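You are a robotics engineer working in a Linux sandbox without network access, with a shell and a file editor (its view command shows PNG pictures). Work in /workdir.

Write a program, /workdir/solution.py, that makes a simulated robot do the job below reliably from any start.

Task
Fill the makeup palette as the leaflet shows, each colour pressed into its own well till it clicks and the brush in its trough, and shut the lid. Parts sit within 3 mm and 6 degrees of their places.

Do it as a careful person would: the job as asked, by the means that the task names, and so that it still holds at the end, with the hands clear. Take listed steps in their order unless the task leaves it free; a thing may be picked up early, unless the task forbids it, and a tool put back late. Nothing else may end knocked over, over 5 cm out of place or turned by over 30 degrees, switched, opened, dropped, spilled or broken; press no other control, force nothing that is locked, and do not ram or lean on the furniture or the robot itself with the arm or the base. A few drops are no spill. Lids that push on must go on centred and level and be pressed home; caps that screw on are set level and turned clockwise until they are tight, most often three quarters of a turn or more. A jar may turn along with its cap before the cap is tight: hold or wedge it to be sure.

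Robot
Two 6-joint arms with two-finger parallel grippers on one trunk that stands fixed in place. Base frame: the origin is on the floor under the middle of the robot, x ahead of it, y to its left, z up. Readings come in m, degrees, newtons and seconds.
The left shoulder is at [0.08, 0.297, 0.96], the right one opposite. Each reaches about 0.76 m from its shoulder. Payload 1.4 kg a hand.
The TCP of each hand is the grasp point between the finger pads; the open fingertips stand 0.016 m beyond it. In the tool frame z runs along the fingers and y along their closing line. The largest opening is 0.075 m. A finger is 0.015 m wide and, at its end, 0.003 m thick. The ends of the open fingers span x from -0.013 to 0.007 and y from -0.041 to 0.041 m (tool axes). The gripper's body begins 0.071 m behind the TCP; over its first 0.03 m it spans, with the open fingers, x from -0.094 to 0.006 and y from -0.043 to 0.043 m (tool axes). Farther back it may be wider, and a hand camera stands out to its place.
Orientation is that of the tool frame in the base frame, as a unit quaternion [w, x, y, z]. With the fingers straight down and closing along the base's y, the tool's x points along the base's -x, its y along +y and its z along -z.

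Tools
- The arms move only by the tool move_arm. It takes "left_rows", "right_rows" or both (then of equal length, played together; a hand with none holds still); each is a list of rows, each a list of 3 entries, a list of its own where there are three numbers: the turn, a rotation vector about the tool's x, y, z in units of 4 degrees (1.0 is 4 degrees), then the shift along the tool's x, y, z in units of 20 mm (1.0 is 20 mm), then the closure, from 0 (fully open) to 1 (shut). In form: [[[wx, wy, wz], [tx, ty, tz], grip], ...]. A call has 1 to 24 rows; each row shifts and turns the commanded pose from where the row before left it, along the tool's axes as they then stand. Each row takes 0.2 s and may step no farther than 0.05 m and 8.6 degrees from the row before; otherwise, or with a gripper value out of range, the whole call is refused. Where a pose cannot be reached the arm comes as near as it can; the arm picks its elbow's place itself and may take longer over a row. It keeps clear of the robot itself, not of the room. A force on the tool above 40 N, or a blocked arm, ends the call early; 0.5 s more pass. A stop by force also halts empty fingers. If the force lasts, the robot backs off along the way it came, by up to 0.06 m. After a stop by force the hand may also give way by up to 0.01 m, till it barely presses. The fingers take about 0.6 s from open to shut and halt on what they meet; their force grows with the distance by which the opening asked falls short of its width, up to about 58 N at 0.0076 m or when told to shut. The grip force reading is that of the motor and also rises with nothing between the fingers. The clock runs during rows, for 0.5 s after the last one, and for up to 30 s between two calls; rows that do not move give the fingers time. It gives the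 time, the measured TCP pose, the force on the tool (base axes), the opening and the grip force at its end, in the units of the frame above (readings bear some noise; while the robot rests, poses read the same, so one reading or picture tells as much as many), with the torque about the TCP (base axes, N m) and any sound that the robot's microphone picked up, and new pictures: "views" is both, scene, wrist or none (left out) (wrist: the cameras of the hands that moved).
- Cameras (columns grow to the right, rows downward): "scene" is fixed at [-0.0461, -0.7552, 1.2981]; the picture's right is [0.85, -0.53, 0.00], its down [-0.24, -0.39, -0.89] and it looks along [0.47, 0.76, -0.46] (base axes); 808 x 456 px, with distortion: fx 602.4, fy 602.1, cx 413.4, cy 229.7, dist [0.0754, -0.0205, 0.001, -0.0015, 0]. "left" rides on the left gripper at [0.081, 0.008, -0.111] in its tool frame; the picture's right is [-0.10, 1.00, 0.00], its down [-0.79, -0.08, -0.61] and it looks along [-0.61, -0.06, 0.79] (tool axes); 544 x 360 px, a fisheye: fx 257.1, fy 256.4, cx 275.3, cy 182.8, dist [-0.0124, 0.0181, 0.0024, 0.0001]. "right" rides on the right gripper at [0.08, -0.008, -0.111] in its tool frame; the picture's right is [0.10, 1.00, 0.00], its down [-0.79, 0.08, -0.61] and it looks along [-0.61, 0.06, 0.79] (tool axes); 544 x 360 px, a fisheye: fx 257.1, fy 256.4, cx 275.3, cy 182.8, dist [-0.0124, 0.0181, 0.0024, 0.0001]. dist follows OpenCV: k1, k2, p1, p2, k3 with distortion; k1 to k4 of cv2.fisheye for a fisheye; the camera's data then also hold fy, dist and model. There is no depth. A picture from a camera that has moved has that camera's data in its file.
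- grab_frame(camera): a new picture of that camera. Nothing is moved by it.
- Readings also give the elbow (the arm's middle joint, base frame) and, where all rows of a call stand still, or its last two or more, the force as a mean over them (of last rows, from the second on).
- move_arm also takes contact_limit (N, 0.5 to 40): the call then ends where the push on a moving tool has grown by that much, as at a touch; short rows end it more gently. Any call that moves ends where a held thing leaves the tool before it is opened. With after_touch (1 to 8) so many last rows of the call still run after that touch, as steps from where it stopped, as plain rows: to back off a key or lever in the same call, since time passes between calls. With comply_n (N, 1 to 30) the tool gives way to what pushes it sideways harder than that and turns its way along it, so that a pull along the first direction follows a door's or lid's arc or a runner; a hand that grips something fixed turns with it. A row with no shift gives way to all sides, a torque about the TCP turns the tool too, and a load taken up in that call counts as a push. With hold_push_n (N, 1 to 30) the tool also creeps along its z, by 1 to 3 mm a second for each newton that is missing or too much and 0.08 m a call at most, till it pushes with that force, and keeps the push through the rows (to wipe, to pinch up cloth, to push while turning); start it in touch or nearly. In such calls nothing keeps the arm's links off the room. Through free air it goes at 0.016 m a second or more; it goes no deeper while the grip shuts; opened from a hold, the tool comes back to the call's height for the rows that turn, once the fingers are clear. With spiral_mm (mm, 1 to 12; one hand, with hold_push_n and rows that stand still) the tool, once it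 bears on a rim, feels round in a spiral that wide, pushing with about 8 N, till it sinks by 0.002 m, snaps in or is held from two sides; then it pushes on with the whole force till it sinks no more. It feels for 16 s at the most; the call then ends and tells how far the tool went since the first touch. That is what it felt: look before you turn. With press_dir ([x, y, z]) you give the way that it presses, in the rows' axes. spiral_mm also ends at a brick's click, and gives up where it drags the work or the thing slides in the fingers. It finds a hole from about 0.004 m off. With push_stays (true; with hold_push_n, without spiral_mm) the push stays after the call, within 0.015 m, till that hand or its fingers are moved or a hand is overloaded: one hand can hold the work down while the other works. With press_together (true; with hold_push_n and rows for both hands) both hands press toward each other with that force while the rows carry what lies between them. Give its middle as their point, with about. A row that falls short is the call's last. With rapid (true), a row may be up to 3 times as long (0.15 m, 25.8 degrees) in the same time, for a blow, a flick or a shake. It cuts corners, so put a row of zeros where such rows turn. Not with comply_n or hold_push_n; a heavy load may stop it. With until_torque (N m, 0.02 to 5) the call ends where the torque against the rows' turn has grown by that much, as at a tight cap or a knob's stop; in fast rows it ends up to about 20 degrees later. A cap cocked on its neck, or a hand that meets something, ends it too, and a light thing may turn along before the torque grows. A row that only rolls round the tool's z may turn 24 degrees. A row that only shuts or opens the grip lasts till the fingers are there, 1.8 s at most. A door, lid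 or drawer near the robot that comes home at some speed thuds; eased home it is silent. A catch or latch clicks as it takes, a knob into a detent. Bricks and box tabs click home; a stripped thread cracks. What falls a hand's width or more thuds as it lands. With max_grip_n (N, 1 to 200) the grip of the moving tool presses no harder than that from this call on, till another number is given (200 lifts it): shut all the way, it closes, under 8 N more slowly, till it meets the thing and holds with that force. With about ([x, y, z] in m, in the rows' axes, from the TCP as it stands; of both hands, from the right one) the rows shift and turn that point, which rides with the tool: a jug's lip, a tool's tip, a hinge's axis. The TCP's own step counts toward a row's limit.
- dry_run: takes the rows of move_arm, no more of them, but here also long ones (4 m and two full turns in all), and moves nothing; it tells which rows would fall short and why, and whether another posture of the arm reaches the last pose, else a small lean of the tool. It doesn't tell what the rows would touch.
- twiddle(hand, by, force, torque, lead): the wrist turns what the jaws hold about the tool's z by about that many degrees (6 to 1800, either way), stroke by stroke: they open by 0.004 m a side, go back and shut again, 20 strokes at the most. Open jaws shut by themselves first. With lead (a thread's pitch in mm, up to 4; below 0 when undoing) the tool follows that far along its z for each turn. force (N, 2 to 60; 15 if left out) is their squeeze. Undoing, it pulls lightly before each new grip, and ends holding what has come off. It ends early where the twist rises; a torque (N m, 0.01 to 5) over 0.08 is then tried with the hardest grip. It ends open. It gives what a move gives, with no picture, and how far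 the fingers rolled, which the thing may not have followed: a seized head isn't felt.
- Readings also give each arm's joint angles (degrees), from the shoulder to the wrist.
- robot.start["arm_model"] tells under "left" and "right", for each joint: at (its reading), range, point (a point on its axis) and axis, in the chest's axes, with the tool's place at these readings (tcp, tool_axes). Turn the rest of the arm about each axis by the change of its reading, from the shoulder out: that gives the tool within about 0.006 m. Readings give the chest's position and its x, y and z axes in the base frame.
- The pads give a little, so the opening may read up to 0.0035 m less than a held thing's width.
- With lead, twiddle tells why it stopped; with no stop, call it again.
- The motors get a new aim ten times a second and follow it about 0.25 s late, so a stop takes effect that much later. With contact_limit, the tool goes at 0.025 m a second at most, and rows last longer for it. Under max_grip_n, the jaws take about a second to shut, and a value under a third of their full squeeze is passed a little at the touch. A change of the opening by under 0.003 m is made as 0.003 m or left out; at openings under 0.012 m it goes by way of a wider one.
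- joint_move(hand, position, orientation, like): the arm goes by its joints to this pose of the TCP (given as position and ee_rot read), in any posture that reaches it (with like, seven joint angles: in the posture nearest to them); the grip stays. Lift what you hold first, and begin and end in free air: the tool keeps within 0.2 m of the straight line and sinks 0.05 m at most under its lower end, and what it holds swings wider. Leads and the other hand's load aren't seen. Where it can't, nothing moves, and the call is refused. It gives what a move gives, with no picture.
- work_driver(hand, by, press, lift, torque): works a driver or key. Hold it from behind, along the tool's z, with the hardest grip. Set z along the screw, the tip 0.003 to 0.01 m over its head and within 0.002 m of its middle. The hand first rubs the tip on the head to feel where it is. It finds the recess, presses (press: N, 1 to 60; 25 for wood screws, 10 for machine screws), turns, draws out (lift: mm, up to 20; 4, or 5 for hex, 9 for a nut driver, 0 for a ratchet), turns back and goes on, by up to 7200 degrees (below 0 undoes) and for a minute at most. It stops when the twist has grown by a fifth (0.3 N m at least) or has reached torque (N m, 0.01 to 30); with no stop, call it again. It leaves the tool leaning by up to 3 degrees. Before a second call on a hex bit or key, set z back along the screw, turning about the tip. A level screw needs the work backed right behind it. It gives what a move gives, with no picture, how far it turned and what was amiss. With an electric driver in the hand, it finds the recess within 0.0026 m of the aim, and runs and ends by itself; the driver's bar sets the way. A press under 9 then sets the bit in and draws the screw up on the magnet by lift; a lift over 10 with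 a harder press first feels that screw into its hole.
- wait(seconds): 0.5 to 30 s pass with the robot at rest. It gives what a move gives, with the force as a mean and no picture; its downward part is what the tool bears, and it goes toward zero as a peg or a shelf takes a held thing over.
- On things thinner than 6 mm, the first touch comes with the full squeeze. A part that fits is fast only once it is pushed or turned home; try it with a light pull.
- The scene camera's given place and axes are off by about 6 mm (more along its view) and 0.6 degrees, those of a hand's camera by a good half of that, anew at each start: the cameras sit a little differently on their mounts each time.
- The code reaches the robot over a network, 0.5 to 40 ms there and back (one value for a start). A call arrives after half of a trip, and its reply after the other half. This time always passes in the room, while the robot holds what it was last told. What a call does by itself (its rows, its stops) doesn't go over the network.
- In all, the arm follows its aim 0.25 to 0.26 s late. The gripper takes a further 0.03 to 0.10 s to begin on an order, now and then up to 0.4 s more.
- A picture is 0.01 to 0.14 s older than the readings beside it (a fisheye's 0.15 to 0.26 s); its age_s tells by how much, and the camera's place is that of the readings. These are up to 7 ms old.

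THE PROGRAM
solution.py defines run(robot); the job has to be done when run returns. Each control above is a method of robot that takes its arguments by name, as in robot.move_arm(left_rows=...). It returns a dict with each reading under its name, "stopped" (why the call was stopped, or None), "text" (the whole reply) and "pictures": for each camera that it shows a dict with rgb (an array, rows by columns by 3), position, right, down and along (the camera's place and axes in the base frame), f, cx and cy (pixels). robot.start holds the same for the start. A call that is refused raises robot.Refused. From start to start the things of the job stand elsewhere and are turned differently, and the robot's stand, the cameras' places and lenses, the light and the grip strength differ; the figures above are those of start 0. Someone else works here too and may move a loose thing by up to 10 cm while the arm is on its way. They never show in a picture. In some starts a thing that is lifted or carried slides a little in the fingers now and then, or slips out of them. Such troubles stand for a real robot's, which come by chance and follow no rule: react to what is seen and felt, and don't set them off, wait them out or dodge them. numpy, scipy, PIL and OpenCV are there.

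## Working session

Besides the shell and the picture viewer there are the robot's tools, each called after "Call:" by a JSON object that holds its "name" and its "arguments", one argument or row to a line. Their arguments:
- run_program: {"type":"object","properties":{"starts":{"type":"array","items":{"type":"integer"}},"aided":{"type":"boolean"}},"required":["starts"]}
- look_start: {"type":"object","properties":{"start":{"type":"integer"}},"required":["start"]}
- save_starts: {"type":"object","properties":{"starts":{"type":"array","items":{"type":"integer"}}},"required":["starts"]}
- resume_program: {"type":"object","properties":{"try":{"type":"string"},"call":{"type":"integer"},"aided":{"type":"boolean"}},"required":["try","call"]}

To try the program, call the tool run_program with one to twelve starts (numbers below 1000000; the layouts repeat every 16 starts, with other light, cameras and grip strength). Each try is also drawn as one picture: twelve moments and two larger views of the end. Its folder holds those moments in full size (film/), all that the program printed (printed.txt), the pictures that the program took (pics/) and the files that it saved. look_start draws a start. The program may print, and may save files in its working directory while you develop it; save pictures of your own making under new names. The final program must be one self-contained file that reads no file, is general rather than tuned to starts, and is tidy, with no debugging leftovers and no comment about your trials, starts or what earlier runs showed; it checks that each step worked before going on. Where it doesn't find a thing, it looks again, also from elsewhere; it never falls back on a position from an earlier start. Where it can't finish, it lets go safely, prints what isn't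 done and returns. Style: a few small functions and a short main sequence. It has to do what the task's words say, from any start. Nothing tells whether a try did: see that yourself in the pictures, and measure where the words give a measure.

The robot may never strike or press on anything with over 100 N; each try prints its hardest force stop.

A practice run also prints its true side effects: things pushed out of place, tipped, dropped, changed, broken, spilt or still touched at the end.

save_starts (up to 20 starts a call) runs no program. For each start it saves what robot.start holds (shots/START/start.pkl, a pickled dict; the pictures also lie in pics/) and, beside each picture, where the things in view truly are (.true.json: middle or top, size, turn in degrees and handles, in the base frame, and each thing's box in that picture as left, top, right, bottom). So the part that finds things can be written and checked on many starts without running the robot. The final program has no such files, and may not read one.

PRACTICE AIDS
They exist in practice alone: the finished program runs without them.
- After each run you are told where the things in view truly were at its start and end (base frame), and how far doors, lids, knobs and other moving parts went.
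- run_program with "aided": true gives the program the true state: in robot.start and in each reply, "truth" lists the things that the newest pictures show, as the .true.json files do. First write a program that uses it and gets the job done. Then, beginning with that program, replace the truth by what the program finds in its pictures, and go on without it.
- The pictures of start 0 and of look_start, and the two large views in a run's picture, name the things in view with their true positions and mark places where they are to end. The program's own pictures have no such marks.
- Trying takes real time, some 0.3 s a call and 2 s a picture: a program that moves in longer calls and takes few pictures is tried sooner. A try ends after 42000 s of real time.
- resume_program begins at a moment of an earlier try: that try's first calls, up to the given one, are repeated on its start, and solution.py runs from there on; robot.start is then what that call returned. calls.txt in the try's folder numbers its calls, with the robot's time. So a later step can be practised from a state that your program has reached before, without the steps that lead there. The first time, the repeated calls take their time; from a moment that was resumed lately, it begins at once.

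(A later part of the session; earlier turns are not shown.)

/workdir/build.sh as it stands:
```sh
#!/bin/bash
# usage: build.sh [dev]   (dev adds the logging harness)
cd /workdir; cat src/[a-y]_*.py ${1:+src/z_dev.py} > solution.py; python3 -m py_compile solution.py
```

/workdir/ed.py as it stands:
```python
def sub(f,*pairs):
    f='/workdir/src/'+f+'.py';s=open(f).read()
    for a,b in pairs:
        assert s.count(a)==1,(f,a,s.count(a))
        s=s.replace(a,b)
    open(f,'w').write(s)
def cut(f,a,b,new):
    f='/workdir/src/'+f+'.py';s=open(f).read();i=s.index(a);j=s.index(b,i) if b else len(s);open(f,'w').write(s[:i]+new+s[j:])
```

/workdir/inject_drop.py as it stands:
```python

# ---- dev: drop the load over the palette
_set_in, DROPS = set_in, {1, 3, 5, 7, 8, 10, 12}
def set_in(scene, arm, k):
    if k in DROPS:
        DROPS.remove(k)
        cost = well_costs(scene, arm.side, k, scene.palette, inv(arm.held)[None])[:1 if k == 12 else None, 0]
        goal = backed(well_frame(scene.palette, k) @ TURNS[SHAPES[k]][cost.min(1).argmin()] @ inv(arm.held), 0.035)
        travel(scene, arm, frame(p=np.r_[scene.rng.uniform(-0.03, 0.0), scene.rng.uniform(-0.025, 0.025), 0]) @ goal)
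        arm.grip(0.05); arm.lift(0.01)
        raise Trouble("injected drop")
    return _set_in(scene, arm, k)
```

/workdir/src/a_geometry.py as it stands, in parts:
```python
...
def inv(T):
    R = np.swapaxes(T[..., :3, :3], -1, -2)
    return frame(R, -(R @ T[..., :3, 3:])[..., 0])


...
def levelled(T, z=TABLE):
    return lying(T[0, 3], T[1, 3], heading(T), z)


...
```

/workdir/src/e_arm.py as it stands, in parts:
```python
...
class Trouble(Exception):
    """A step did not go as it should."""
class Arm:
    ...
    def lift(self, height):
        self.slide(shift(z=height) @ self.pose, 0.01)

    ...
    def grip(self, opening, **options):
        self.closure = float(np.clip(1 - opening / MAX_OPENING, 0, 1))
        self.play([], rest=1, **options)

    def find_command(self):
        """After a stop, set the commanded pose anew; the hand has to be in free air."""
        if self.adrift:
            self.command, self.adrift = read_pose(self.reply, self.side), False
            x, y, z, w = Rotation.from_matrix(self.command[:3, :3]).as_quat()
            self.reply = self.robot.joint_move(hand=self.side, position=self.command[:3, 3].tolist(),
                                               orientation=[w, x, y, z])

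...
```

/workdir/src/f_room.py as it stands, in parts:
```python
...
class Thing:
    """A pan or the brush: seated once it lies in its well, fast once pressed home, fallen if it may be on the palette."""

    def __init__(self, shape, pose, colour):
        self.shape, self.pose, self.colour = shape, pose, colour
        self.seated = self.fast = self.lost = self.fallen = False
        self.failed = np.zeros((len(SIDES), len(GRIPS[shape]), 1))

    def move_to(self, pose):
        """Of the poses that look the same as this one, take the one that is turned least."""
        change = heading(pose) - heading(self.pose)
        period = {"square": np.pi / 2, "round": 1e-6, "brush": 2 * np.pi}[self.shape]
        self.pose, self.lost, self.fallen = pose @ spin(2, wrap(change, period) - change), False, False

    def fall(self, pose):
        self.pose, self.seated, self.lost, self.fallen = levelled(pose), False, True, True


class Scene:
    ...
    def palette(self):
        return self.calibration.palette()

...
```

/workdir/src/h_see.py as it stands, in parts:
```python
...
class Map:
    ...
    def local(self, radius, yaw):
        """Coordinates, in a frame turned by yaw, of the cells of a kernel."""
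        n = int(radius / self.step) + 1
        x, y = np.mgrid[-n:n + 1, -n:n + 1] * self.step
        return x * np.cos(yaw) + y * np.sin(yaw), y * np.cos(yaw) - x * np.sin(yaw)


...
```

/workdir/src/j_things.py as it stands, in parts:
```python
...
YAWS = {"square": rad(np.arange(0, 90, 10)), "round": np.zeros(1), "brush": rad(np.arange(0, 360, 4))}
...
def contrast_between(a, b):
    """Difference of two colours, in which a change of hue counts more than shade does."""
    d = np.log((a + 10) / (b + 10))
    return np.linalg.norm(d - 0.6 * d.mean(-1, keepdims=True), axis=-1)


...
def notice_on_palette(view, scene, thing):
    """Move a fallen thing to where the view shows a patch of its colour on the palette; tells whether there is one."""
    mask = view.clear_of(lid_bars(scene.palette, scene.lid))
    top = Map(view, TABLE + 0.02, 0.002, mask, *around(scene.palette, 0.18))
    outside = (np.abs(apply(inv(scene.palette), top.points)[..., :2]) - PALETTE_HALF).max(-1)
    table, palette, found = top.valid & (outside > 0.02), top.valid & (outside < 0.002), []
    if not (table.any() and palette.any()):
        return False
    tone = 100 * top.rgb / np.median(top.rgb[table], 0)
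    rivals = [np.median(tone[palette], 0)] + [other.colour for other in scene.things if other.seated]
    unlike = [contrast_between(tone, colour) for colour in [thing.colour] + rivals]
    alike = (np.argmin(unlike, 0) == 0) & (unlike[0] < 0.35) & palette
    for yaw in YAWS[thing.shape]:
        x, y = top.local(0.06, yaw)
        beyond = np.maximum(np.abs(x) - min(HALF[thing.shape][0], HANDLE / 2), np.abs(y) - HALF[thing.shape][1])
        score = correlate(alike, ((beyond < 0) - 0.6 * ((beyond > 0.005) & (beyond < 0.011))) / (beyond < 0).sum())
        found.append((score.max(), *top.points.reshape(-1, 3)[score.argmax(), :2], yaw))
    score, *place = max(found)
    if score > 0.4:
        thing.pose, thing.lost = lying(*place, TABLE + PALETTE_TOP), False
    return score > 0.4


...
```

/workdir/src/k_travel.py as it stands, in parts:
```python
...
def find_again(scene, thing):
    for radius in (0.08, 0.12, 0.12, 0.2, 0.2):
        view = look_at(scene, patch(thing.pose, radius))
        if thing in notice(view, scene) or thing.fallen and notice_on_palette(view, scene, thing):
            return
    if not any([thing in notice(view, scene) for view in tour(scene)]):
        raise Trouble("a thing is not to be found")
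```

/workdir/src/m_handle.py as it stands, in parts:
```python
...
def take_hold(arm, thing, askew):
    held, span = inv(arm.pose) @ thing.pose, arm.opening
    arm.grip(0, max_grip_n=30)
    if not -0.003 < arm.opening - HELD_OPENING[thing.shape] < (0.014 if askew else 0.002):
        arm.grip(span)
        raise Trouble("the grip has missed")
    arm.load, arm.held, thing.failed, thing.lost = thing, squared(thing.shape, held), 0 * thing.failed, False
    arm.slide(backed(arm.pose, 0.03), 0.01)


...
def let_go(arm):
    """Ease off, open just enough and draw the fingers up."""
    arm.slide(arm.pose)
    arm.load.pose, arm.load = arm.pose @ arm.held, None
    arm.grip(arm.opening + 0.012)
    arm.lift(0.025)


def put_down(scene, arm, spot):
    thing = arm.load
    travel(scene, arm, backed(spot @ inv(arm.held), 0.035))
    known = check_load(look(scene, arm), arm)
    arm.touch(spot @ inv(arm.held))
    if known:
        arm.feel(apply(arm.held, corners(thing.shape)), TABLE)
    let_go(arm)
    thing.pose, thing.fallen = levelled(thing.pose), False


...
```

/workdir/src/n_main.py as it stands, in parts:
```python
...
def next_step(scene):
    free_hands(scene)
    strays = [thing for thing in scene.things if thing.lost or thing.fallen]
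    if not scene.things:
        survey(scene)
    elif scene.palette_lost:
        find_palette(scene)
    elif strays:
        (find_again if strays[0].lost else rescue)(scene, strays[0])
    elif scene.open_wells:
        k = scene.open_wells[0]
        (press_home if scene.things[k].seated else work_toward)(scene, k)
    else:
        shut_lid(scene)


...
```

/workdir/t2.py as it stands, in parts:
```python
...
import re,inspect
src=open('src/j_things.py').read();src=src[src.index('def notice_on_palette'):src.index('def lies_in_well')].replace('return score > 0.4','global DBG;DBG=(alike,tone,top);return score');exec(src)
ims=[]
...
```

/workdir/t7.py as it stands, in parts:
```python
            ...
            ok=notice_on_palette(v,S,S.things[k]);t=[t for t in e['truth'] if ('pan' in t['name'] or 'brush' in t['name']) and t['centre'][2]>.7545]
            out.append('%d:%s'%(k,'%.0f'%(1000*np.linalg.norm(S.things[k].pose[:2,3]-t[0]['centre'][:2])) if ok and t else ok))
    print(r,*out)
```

View /workdir/v/a.png

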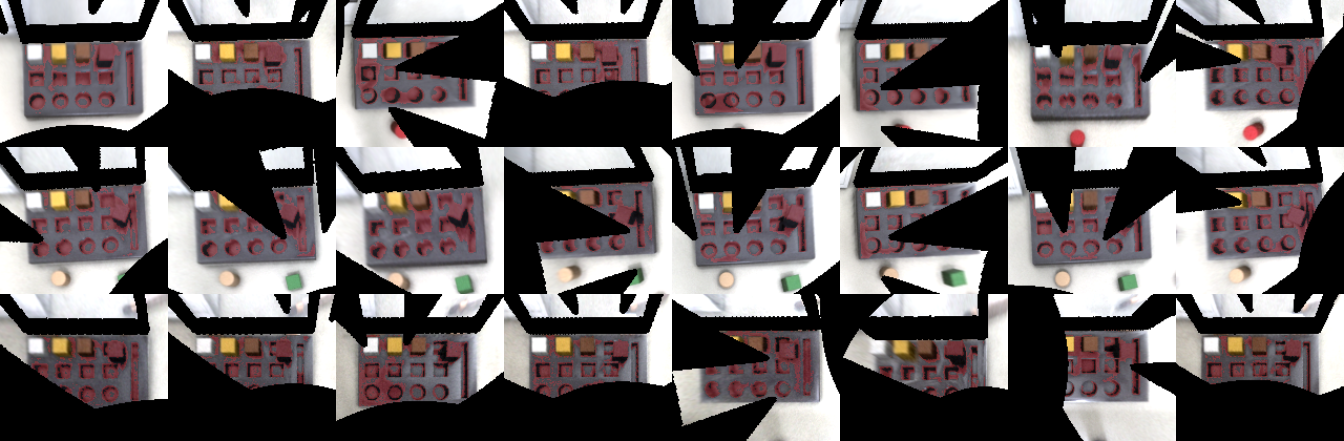

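```bash
cd /workdir && export OMP_NUM_THREADS=1 OPENBLAS_NUM_THREADS=1 && cat > /tmp/e.py <<'E'
import sys;sys.path.insert(0,'/workdir')
from ed import *
cut('j_things','    unlike = [contrast_between(tone, colour)','    for yaw in YAWS[thing.shape]:\n        x, y = top.local(0.06','''    own, *others = (contrast_between(tone, colour) for colour in [thing.colour] + rivals)
    lead = (np.min(others, 0) - own) / (contrast_between(np.array(rivals), thing.colour).min() + 0.01)
    alike, way = lead.clip(0, 1) * (own < 0.6) * palette, np.linalg.norm(top.points - thing.fallen, axis=-1)
''')
sub('j_things',("""/ (beyond < 0).sum())
""","""/ (beyond < 0).sum())
        score -= 2 * way
"""),("score > 0.4:","score > 0.3:"),("return score > 0.4","return score > 0.3"))
sub('f_room',("self.seated = self.fast = self.lost = self.fallen = False","self.seated, self.fast, self.lost, self.fallen = False, False, False, None"),
("- change), False, False","- change), False, None"),
("levelled(pose), False, True, True","levelled(pose), False, True, levelled(pose)[:3, 3]"),
('''    """A pan or the brush: seated once it lies in its well, fast once pressed home, fallen if it may be on the palette."""
''','''    """A pan or the brush. It is seated once it lies in its well and fast once it has been pressed home.

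    While it may be lying on the palette, fallen holds the place where it fell."""
'''))
sub('k_travel',("thing.fallen and notice_on","thing.fallen is not None and notice_on"))
sub('m_handle',("levelled(thing.pose), False","levelled(thing.pose), None"))
sub('n_main',("thing.lost or thing.fallen]","thing.lost or thing.fallen is not None]"))
E
python3 /tmp/e.py; sed -i "s/            ok=notice_on_palette(v,S,S.things\[k\]);t=\(.*\)$/            t=\1;S.things[k].fallen=np.array(t[0]['centre'])+[.015,-.01,-.019];ok=notice_on_palette(v,S,S.things[k]);vis=within(v.open,v.project(np.array(t[0]['centre'])))/; s/if ok and t else ok))/if ok and t else ok)+('' if vis else '*'))/" t7.py; python3 t7.py 024
```

```text
runs/024_start32 1:11 1:10 3:8 3:9 3:87* 3:9 3:11 3:75* 3:9 3:7 3:7 3:13 3:False* 3:10 3:5 3:7 3:13 3:9 3:10 3:10 3:78* 3:142* 3:9 3:8 3:10 3:5
runs/024_start34 1:6 1:7 3:30 3:6 3:61 3:4 3:26 3:41* 3:37* 3:24 3:8 3:7 3:7 3:106 3:58 3:60 3:6 3:151 3:14 3:54 3:24* 3:34 3:26 3:31* 3:10 3:9
runs/024_start36 1:8 1:7 3:10 3:6 3:24 3:6 3:9 3:5 3:72 3:9 3:8 3:6 3:25 3:65 3:40 3:30 3:6 3:3 3:71 3:6 3:5 3:10 3:5 3:66 3:116 3:8
```

```bash
cd /workdir && ./build.sh dev && python3 lint.py && sed -i 's/{1, 3, 5, 7, 8, 10, 12}/{3, 5, 7, 8, 11, 12}/' inject_drop.py && cat inject_drop.py >> solution.py
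```

```text
unused: {'well_rim', 'hold'}
unused attrs: {'edges'}
long lines: [612, 856, 1313, 1521, 1796] lines 2058
```

Call:
{"name": "run_program", "arguments": {
  "starts": [48,50,52],
  "aided": true
}}

```text
start 48: the program ran to its end; ended at 824 s after 580 calls; force stops 0; side effects: none; picture: runs/025_start48/film.png
truly, at the start (base frame, m): makeup palette middle [0.466, 0.014, 0.746], turned -89.0 degrees; palette brush middle [0.523, -0.289, 0.746], turned -85.0 degrees; eye shadow pan middle [0.306, 0.136, 0.746], turned 91.0 degrees; eye shadow pan middle [0.356, -0.075, 0.746], turned -134.0 degrees; eye shadow pan middle [0.364, 0.197, 0.746], turned 163.0 degrees; eye shadow pan middle [0.454, 0.21, 0.746], turned 171.0 degrees; eye shadow pan middle [0.332, 0.384, 0.746], turned 87.0 degrees; eye shadow pan middle [0.447, 0.315, 0.746], turned 110.0 degrees; eye shadow pan middle [0.396, 0.249, 0.746], turned -3.0 degrees; eye shadow pan middle [0.478, 0.415, 0.746], turned 37.0 degrees; blush pan middle [0.401, -0.203, 0.746], turned -2.0 degrees; blush pan middle [0.349, 0.042, 0.746], turned -143.0 degrees; blush pan middle [0.394, -0.29, 0.746], turned -48.0 degrees; blush pan middle [0.569, -0.188, 0.746], turned -78.0 degrees; palette lid middle [0.585, 0.017, 0.814], turned to 118.0 degrees (shut 0.0, open 118.0); palette leaflet middle [0.66, 0.339, 0.873], turned -89.0 degrees
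truly, at the end (base frame, m): makeup palette middle [0.461, 0.017, 0.746], turned -89.0 degrees; palette brush middle [0.523, -0.289, 0.746], turned -85.0 degrees; eye shadow pan middle [0.504, 0.11, 0.753], turned -179.0 degrees; eye shadow pan middle [0.505, 0.064, 0.753], turned -89.0 degrees; eye shadow pan middle [0.506, 0.018, 0.753], turned -179.0 degrees; eye shadow pan middle [0.507, -0.028, 0.752], turned -88.0 degrees; eye shadow pan middle [0.332, 0.384, 0.746], turned 87.0 degrees; eye shadow pan middle [0.447, 0.315, 0.746], turned 110.0 degrees; eye shadow pan middle [0.396, 0.249, 0.746], turned -3.0 degrees; eye shadow pan middle [0.478, 0.415, 0.746], turned 37.0 degrees; blush pan middle [0.401, -0.203, 0.746], turned -2.0 degrees; blush pan middle [0.349, 0.042, 0.746], turned -143.0 degrees; blush pan middle [0.394, -0.29, 0.746], turned -48.0 degrees; blush pan middle [0.569, -0.188, 0.746], turned -78.0 degrees; door lever middle [0.139, 0.622, 1.021], turned to -0.0 degrees (shut 0.0, open 40.0)
truly, parts that move: palette lid turns from 0 (shut) to 118 (open) degrees: 118 at the start, 118 to 118 on the way, 118 at the end; door lever turns from 0 (shut) to 40 (open) degrees: -0 at the start, -0 to -0 on the way, -0 at the end
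END t 824.1 calls 580 empty [3, 4, 5, 6, 7, 8, 9, 10, 11, 12] lid 2.059488517353309

start 50: the program ran to its end; ended at 611 s after 395 calls; force stops 0; side effects: none; picture: runs/025_start50/film.png
truly, at the start (base frame, m): makeup palette middle [0.489, -0.01, 0.746], turned -87.0 degrees; palette brush middle [0.517, -0.23, 0.746], turned 0.0 degrees; eye shadow pan middle [0.371, 0.144, 0.746], turned -110.0 degrees; eye shadow pan middle [0.448, 0.363, 0.746], turned 83.0 degrees; eye shadow pan middle [0.401, 0.275, 0.746], turned -14.0 degrees; eye shadow pan middle [0.31, 0.322, 0.746], turned -109.0 degrees; eye shadow pan middle [0.372, -0.088, 0.746], turned 104.0 degrees; eye shadow pan middle [0.346, 0.217, 0.746], turned 142.0 degrees; eye shadow pan middle [0.456, 0.212, 0.746], turned 163.0 degrees; eye shadow pan middle [0.296, 0.158, 0.746], turned -144.0 degrees; blush pan middle [0.384, -0.211, 0.746], turned 3.0 degrees; blush pan middle [0.427, -0.268, 0.746], turned -96.0 degrees; blush pan middle [0.312, -0.141, 0.746], turned 90.0 degrees; blush pan middle [0.376, 0.046, 0.746], turned 1.0 degrees; palette lid middle [0.608, -0.005, 0.814], turned to 118.0 degrees (shut 0.0, open 118.0); palette leaflet middle [0.644, 0.345, 0.873], turned -88.0 degrees
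truly, at the end (base frame, m): makeup palette middle [0.48, -0.005, 0.746], turned -86.0 degrees; palette brush middle [0.517, -0.23, 0.746], turned 0.0 degrees; eye shadow pan middle [0.518, 0.089, 0.753], turned 4.0 degrees; eye shadow pan middle [0.522, 0.044, 0.753], turned 4.0 degrees; eye shadow pan middle [0.525, -0.002, 0.753], turned -86.0 degrees; eye shadow pan middle [0.527, -0.048, 0.76], turned -87.0 degrees; eye shadow pan middle [0.372, -0.088, 0.746], turned 104.0 degrees; eye shadow pan middle [0.346, 0.217, 0.746], turned 142.0 degrees; eye shadow pan middle [0.456, 0.212, 0.746], turned 163.0 degrees; eye shadow pan middle [0.296, 0.158, 0.746], turned -144.0 degrees; blush pan middle [0.384, -0.211, 0.746], turned 3.0 degrees; blush pan middle [0.427, -0.268, 0.746], turned -96.0 degrees; blush pan middle [0.312, -0.141, 0.746], turned 90.0 degrees; blush pan middle [0.376, 0.046, 0.746], turned 1.0 degrees; palette leaflet middle [0.644, 0.345, 0.873], turned -88.0 degrees
truly, parts that move: palette lid turns from 0 (shut) to 118 (open) degrees: 118 at the start, 116.9 to 118 on the way, 117.3 at the end; door lever turns from 0 (shut) to 40 (open) degrees: -0 at the start, -0 to -0 on the way, -0 at the end
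END t 611.5 calls 395 empty [4, 5, 6, 7, 8, 9, 10, 11, 12] lid 2.059488517353309

start 52: the program ran to its end; ended at 557 s after 332 calls; force stops 0; side effects: palette is still touched; picture: runs/025_start52/film.png
truly, at the start (base frame, m): makeup palette middle [0.375, -0.043, 0.746], turned -90.0 degrees; palette brush middle [0.52, -0.158, 0.746], turned 115.0 degrees; eye shadow pan middle [0.235, 0.01, 0.746], turned -170.0 degrees; eye shadow pan middle [0.268, -0.201, 0.746], turned -78.0 degrees; eye shadow pan middle [0.297, 0.209, 0.746], turned -54.0 degrees; eye shadow pan middle [0.246, 0.282, 0.746], turned 21.0 degrees; eye shadow pan middle [0.235, 0.109, 0.746], turned -165.0 degrees; eye shadow pan middle [0.399, 0.216, 0.746], turned 72.0 degrees; eye shadow pan middle [0.195, -0.074, 0.746], turned 78.0 degrees; eye shadow pan middle [0.223, 0.17, 0.746], turned -152.0 degrees; blush pan middle [0.373, -0.266, 0.746], turned -119.0 degrees; blush pan middle [0.526, -0.382, 0.746], turned 24.0 degrees; blush pan middle [0.278, -0.323, 0.746], turned -105.0 degrees; blush pan middle [0.354, -0.444, 0.746], turned -25.0 degrees; palette lid middle [0.494, -0.042, 0.814], turned to 118.0 degrees (shut 0.0, open 118.0); palette leaflet middle [0.584, 0.255, 0.873], turned -90.0 degrees
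truly, at the end (base frame, m): makeup palette middle [0.203, 0.301, 0.827], turned -6.0 degrees; palette brush middle [0.52, -0.158, 0.746], turned 115.0 degrees; eye shadow pan middle [0.14, 0.353, 0.889], turned -6.0 degrees; eye shadow pan middle [0.175, 0.349, 0.859], turned -93.0 degrees; eye shadow pan middle [0.21, 0.346, 0.829], turned 86.0 degrees; eye shadow pan middle [0.252, -0.146, 0.746], turned 91.0 degrees; eye shadow pan middle [0.235, 0.109, 0.746], turned -165.0 degrees; eye shadow pan middle [0.407, 0.213, 0.747], turned 96.0 degrees; eye shadow pan middle [0.195, -0.074, 0.746], turned 78.0 degrees; eye shadow pan middle [0.223, 0.17, 0.746], turned -152.0 degrees; blush pan middle [0.373, -0.266, 0.746], turned -119.0 degrees; blush pan middle [0.526, -0.382, 0.746], turned 24.0 degrees; blush pan middle [0.278, -0.323, 0.746], turned -105.0 degrees; blush pan middle [0.354, -0.444, 0.746], turned -25.0 degrees; palette lid middle [0.258, 0.411, 0.877], turned to 110.4 degrees (shut 0.0, open 118.0); palette leaflet middle [0.584, 0.255, 0.873], turned -90.0 degrees
truly, parts that move: palette lid turns from 0 (shut) to 118 (open) degrees: 118 at the start, 107.1 to 118 on the way, 110.4 at the end; door lever turns from 0 (shut) to 40 (open) degrees: -0 at the start, -0 to -0 on the way, -0 at the end
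END t 557.1 calls 332 empty [3, 4, 5, 6, 7, 8, 9, 10, 11, 12] lid 2.059488517353309
```

```bash
cd /workdir && for s in 48 50 52; do echo == $s; awk '/injected/{n++} n>=1' runs/025_start$s/trace.txt | grep -E "!!|rescue|notice_on|put_down|fill |ease_in ->|press ->|lies_in|check_load" | sed -E "s/\{'name.*'centre'://; s/, 'size.*'tilt'/ tilt/; s/, 'foot.*//; s/x,y,z.*true/true/; s/ +/ /g" | cut -c1-100 | head -24; done
```

```text
== 48
 222.7 161 !! Trouble: injected drop
 230.3 165 notice_on_palette -> False (0.505,-0.037,2) [0.503, -0.031, 0.758] tilt: 180
 235.8 168 notice_on_palette -> False (0.505,-0.037,2) [0.503, -0.031, 0.758] tilt: 180
 240.4 171 notice_on_palette -> True (0.510,-0.034,80) [0.503, -0.031, 0.758] tilt: 180
 240.4 171 rescue 3
 249.7 175 notice_on_palette -> True (0.514,-0.031,60) [0.503, -0.031, 0.758] tilt: 180
 256.1 180 put_down (0.490,-0.175,-60)
 261.3 182 check_load -> False true tilt 179
 269.1 189 fill 3 0.18 right 26.00
 272.2 192 !! Trouble: the thing has moved
 272.2 192 fill 3 0.18 right 26.00
 294.4 207 check_load -> True true tilt 179
 307.6 218 ease_in -> True [-0.2 0.3 -6. -0.3 -0.6 0.2] F 3.30
 326.5 235 press -> False max F 30.30
 331.3 239 lies_in_well -> False
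 335.3 242 lies_in_well -> True
 353.2 256 press -> False max F 29.70
 363.3 261 lies_in_well -> False
 372.4 265 lies_in_well -> True
 372.4 265 !! Trouble: a thing doesn't sit right in its well
 377.0 268 notice_on_palette -> True (0.503,-0.032,0) [0.51, -0.029, 0.752] tilt: 180
 377.0 268 rescue 3
 384.3 271 notice_on_palette -> True (0.515,-0.032,70) [0.51, -0.029, 0.752] tilt: 180
 391.3 276 put_down (0.490,-0.175,-60)
== 50
 226.2 159 !! Trouble: injected drop
 233.2 163 notice_on_palette -> True (0.440,-0.056,0) [0.372, -0.088, 0.746] tilt: 0
 233.2 163 rescue 3
 243.3 167 notice_on_palette -> True (0.514,-0.059,80) [0.527, -0.059, 0.764] tilt: 93
 243.3 167 !! Trouble: the fallen thing lies elsewhere
 243.3 167 rescue 3
 246.4 170 notice_on_palette -> True (0.517,-0.061,0) [0.527, -0.059, 0.764] tilt: 93
 255.1 176 !! Trouble: the grip has missed
 265.4 181 notice_on_palette -> True (0.439,-0.006,0) [0.376, 0.046, 0.746] tilt: 0
 265.4 181 rescue 3
 272.3 184 notice_on_palette -> True (0.469,0.076,0) [0.523, 0.086, 0.753] tilt: 0
 272.3 184 !! Trouble: the fallen thing lies elsewhere
 272.3 184 rescue 3
 275.6 187 notice_on_palette -> True (0.495,-0.051,0) [0.527, -0.054, 0.764] tilt: 90
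 275.6 187 !! Trouble: the fallen thing lies elsewhere
 275.6 187 rescue 3
 284.3 191 notice_on_palette -> True (0.521,-0.053,10) [0.527, -0.054, 0.764] tilt: 90
 284.3 191 !! Trouble: the fallen thing lies elsewhere
 284.3 191 rescue 3
 288.0 194 notice_on_palette -> True (0.526,-0.056,50) [0.527, -0.054, 0.764] tilt: 90
 297.2 201 !! Trouble: the grip has missed
 308.1 206 notice_on_palette -> True (0.529,-0.064,60) [0.527, -0.056, 0.764] tilt: 90
 308.1 206 rescue 3
 318.0 210 notice_on_palette -> True (0.525,-0.063,80) [0.527, -0.056, 0.764] tilt: 90
== 52
 227.9 157 !! Trouble: injected drop
 238.9 162 notice_on_palette -> True (0.367,-0.052,0) [0.418, -0.041, 0.753] tilt: 0
 238.9 162 rescue 3
 248.0 166 notice_on_palette -> True (0.320,-0.044,0) [0.401, -0.095, 0.759] tilt: 0
 248.0 166 !! Trouble: the fallen thing lies elsewhere
 248.0 166 rescue 3
 253.2 169 notice_on_palette -> True (0.321,-0.042,80) [0.401, -0.095, 0.759] tilt: 0
 265.9 175 !! Trouble: the grip has missed
 275.8 179 fill 3 0.57 right 12.00
 287.1 183 !! Trouble: the thing has moved
 307.9 195 fill 3 0.21 right 26.00
 315.8 198 !! Trouble: the thing has moved
 377.6 237 fill 3 0.18 left 26.00
 409.8 251 check_load -> True true tilt 180
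 409.8 251 !! Trouble: the palette has moved
 410.8 252 put_down (0.240,-0.150,-90)
 415.8 254 check_load -> True true tilt 178
 492.9 306 !! Trouble: a thing or its well is out of reach
 498.9 309 !! Trouble: a thing or its well is out of reach
 504.6 312 !! Trouble: a thing or its well is out of reach
 509.1 315 !! Trouble: a thing or its well is out of reach
 518.9 319 !! Trouble: a thing or its well is out of reach
 530.0 323 !! Trouble: a thing or its well is out of reach
 541.5 327 !! Trouble: a thing or its well is out of reach
```

```bash
cd /workdir; awk '$1>253 && $1<425' runs/025_start52/trace.txt | grep -vE "settle ->|look_at" | sed -E "s/ +/ /g" | cut -c1-110 | grep -vE "^ ?(3[2-6][0-9])\." | head -64
```

```text
 253.2 169 look -> #24 left
 253.2 169 check_palette -> True surprise 5.94 [ 6.4 -6.6 -0.8]
 253.2 169 notice_on_palette -> True (0.321,-0.042,80) {'name': 'eye shadow pan', 'centre': [0.401, -0.095, 0.
 257.6 173 touch -> 4.00 err [0.8 0.9 0.1] F 4.90
 265.9 175 !! Trouble: the grip has missed
 273.1 177 route -> left 2 [270.8 24.8 877.1] yaw -79 tilt -27
 275.8 179 look -> #25 left
 275.8 179 check_palette -> False surprise 49.50 [100.1 40. -12.8]
 275.8 179 notice -> [3, 6]
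 275.8 179 fill 3 0.57 right 12.00
 275.8 179 route -> left 2 [ 240. 300. 1000.] yaw 0 tilt 0
 281.2 180 ** None thud
 281.2 180 pick_up 3 (0.449,-0.229,98) 2
 282.8 181 route -> right 2 [ 448.9 -224.3 814. ] yaw -82 tilt -12
 287.1 183 look -> #26 right
 287.1 183 refit -> False
 287.1 183 notice -> [8, 9, 10]
 287.1 183 !! Trouble: the thing has moved
 289.0 184 route -> right 2 [ 277.9 -255.7 863.3] yaw -68 tilt -20
 291.9 186 look -> #27 right
 291.9 186 check_palette -> False surprise 0.61 [ 201. -329.3 -83.8]
 291.9 186 notice -> [8, 10, 11]
 293.7 187 route -> right 2 [ 350.4 -329.1 872.8] yaw -3 tilt -38
 297.8 189 look -> #28 right
 297.8 189 check_palette -> False surprise 0.33 [ 201. -329.4 -83.8]
 297.8 189 notice -> [8, 9, 11]
 299.5 190 route -> right 2 [ 391.4 -251.5 875.4] yaw 25 tilt -12
 302.2 192 look -> #29 right
 302.2 192 check_palette -> False surprise 0.42 [ 201. -329.4 -83.8]
 302.2 192 notice -> [8, 9]
 304.0 193 route -> right 2 [ 309. -255.7 877.4] yaw -44 tilt -42
 307.9 195 look -> #30 right
 307.9 195 check_palette -> False surprise 0.29 [ 201. -329.4 -83.8]
 307.9 195 notice -> [3, 8, 9, 10, 11]
 307.9 195 fill 3 0.21 right 26.00
 307.9 195 pick_up 3 (0.298,-0.536,99) 3
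 310.6 196 route -> right 2 [ 287.1 -538. 813.9] yaw 9 tilt -26
 315.8 198 look -> #31 right
 315.8 198 refit -> False
 315.8 198 notice -> [11]
 315.8 198 !! Trouble: the thing has moved
 317.7 199 route -> right 3 [ 305. -498.3 875.7] yaw -80 tilt -24
 371.9 233 look -> #44 right
 371.9 233 route -> right 2 [424.5 -70.2 980. ] yaw 25 tilt -12
 374.9 235 look -> #45 right
 374.9 235 route -> right 2 [261.3 -56.9 980. ] yaw 20 tilt 3
 377.6 237 look -> #46 right
 377.6 237 notice -> [3, 4, 5, 6, 12]
 377.6 237 notice -> [5]
 377.6 237 notice -> [3, 4, 5, 6, 7]
 377.6 237 notice -> [8, 9, 10, 11]
 377.6 237 notice -> [3, 4, 5, 6, 7, 8, 10]
 377.6 237 notice -> [3, 4, 5, 6, 7, 8, 10, 11]
 377.6 237 notice -> [9]
 377.6 237 notice -> [3, 4, 5, 6]
 377.6 237 notice -> [3, 4, 5, 7, 12]
 377.6 237 notice -> [4, 6, 7, 8, 9, 10]
 377.6 237 fill 3 0.18 left 26.00
 377.6 237 route -> right 3 [ 240. -300. 1000.] yaw 0 tilt 0
 390.6 238 pick_up 3 (0.340,0.167,125) 2
 392.2 239 route -> left 2 [333.2 175.8 813.9] yaw -55 tilt -26
 395.7 241 look -> #47 left
 395.7 241 refit -> True
 395.7 241 notice -> [3, 4, 5, 7]
```

View /workdir/runs/025_start52/film.png

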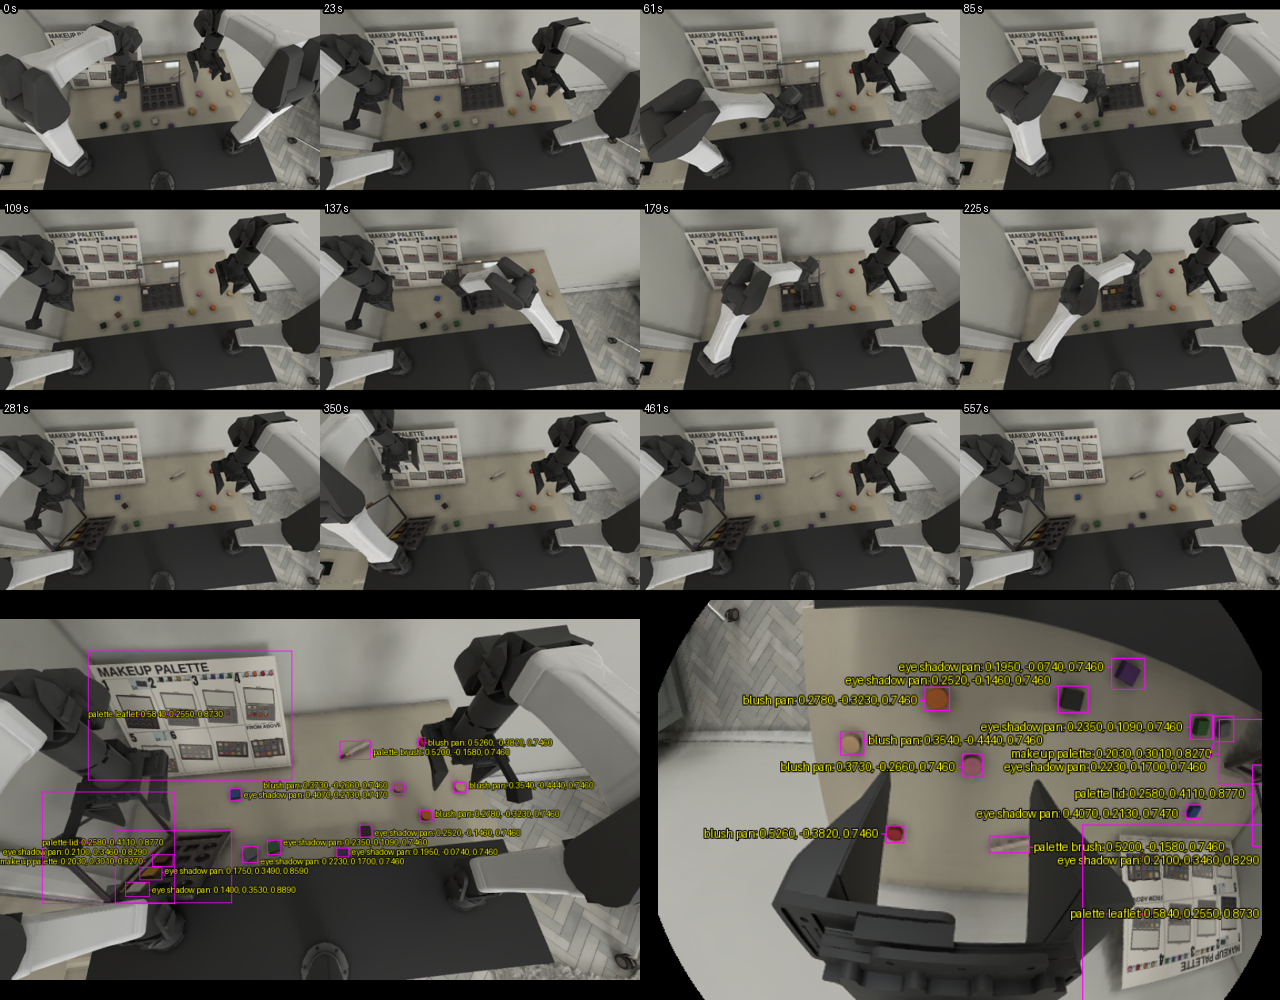

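```bash
cd /workdir && cat > /tmp/e.py <<'E'
import sys;sys.path.insert(0,'/workdir')
from ed import *
sub('m_handle',("""    held, span = inv(arm.pose) @ thing.pose, arm.opening
""","""    held = inv(arm.pose) @ thing.pose
"""),("""        arm.grip(span)
        raise Trouble("the grip has missed")""","""        arm.release()
        raise Trouble("the grip has missed")"""),
('''    """Ease off, open just enough and draw the fingers up."""
''',''),
("""    arm.grip(arm.opening + 0.012)
    arm.lift(0.025)
""","""    arm.release()
"""))
sub('e_arm',('''    def find_command(self):''','''    def release(self):
        """Open just enough and draw the fingers up; spread wide in the wells, they would take the palette along."""
        self.grip(self.opening + 0.012)
        self.lift(0.025)

    def find_command(self):'''))
E
python3 /tmp/e.py && ./build.sh dev && python3 lint.py
```

```text
unused: {'well_rim', 'hold'}
unused attrs: {'edges'}
long lines: [612, 861, 1318, 1526, 1799] lines 2061
```

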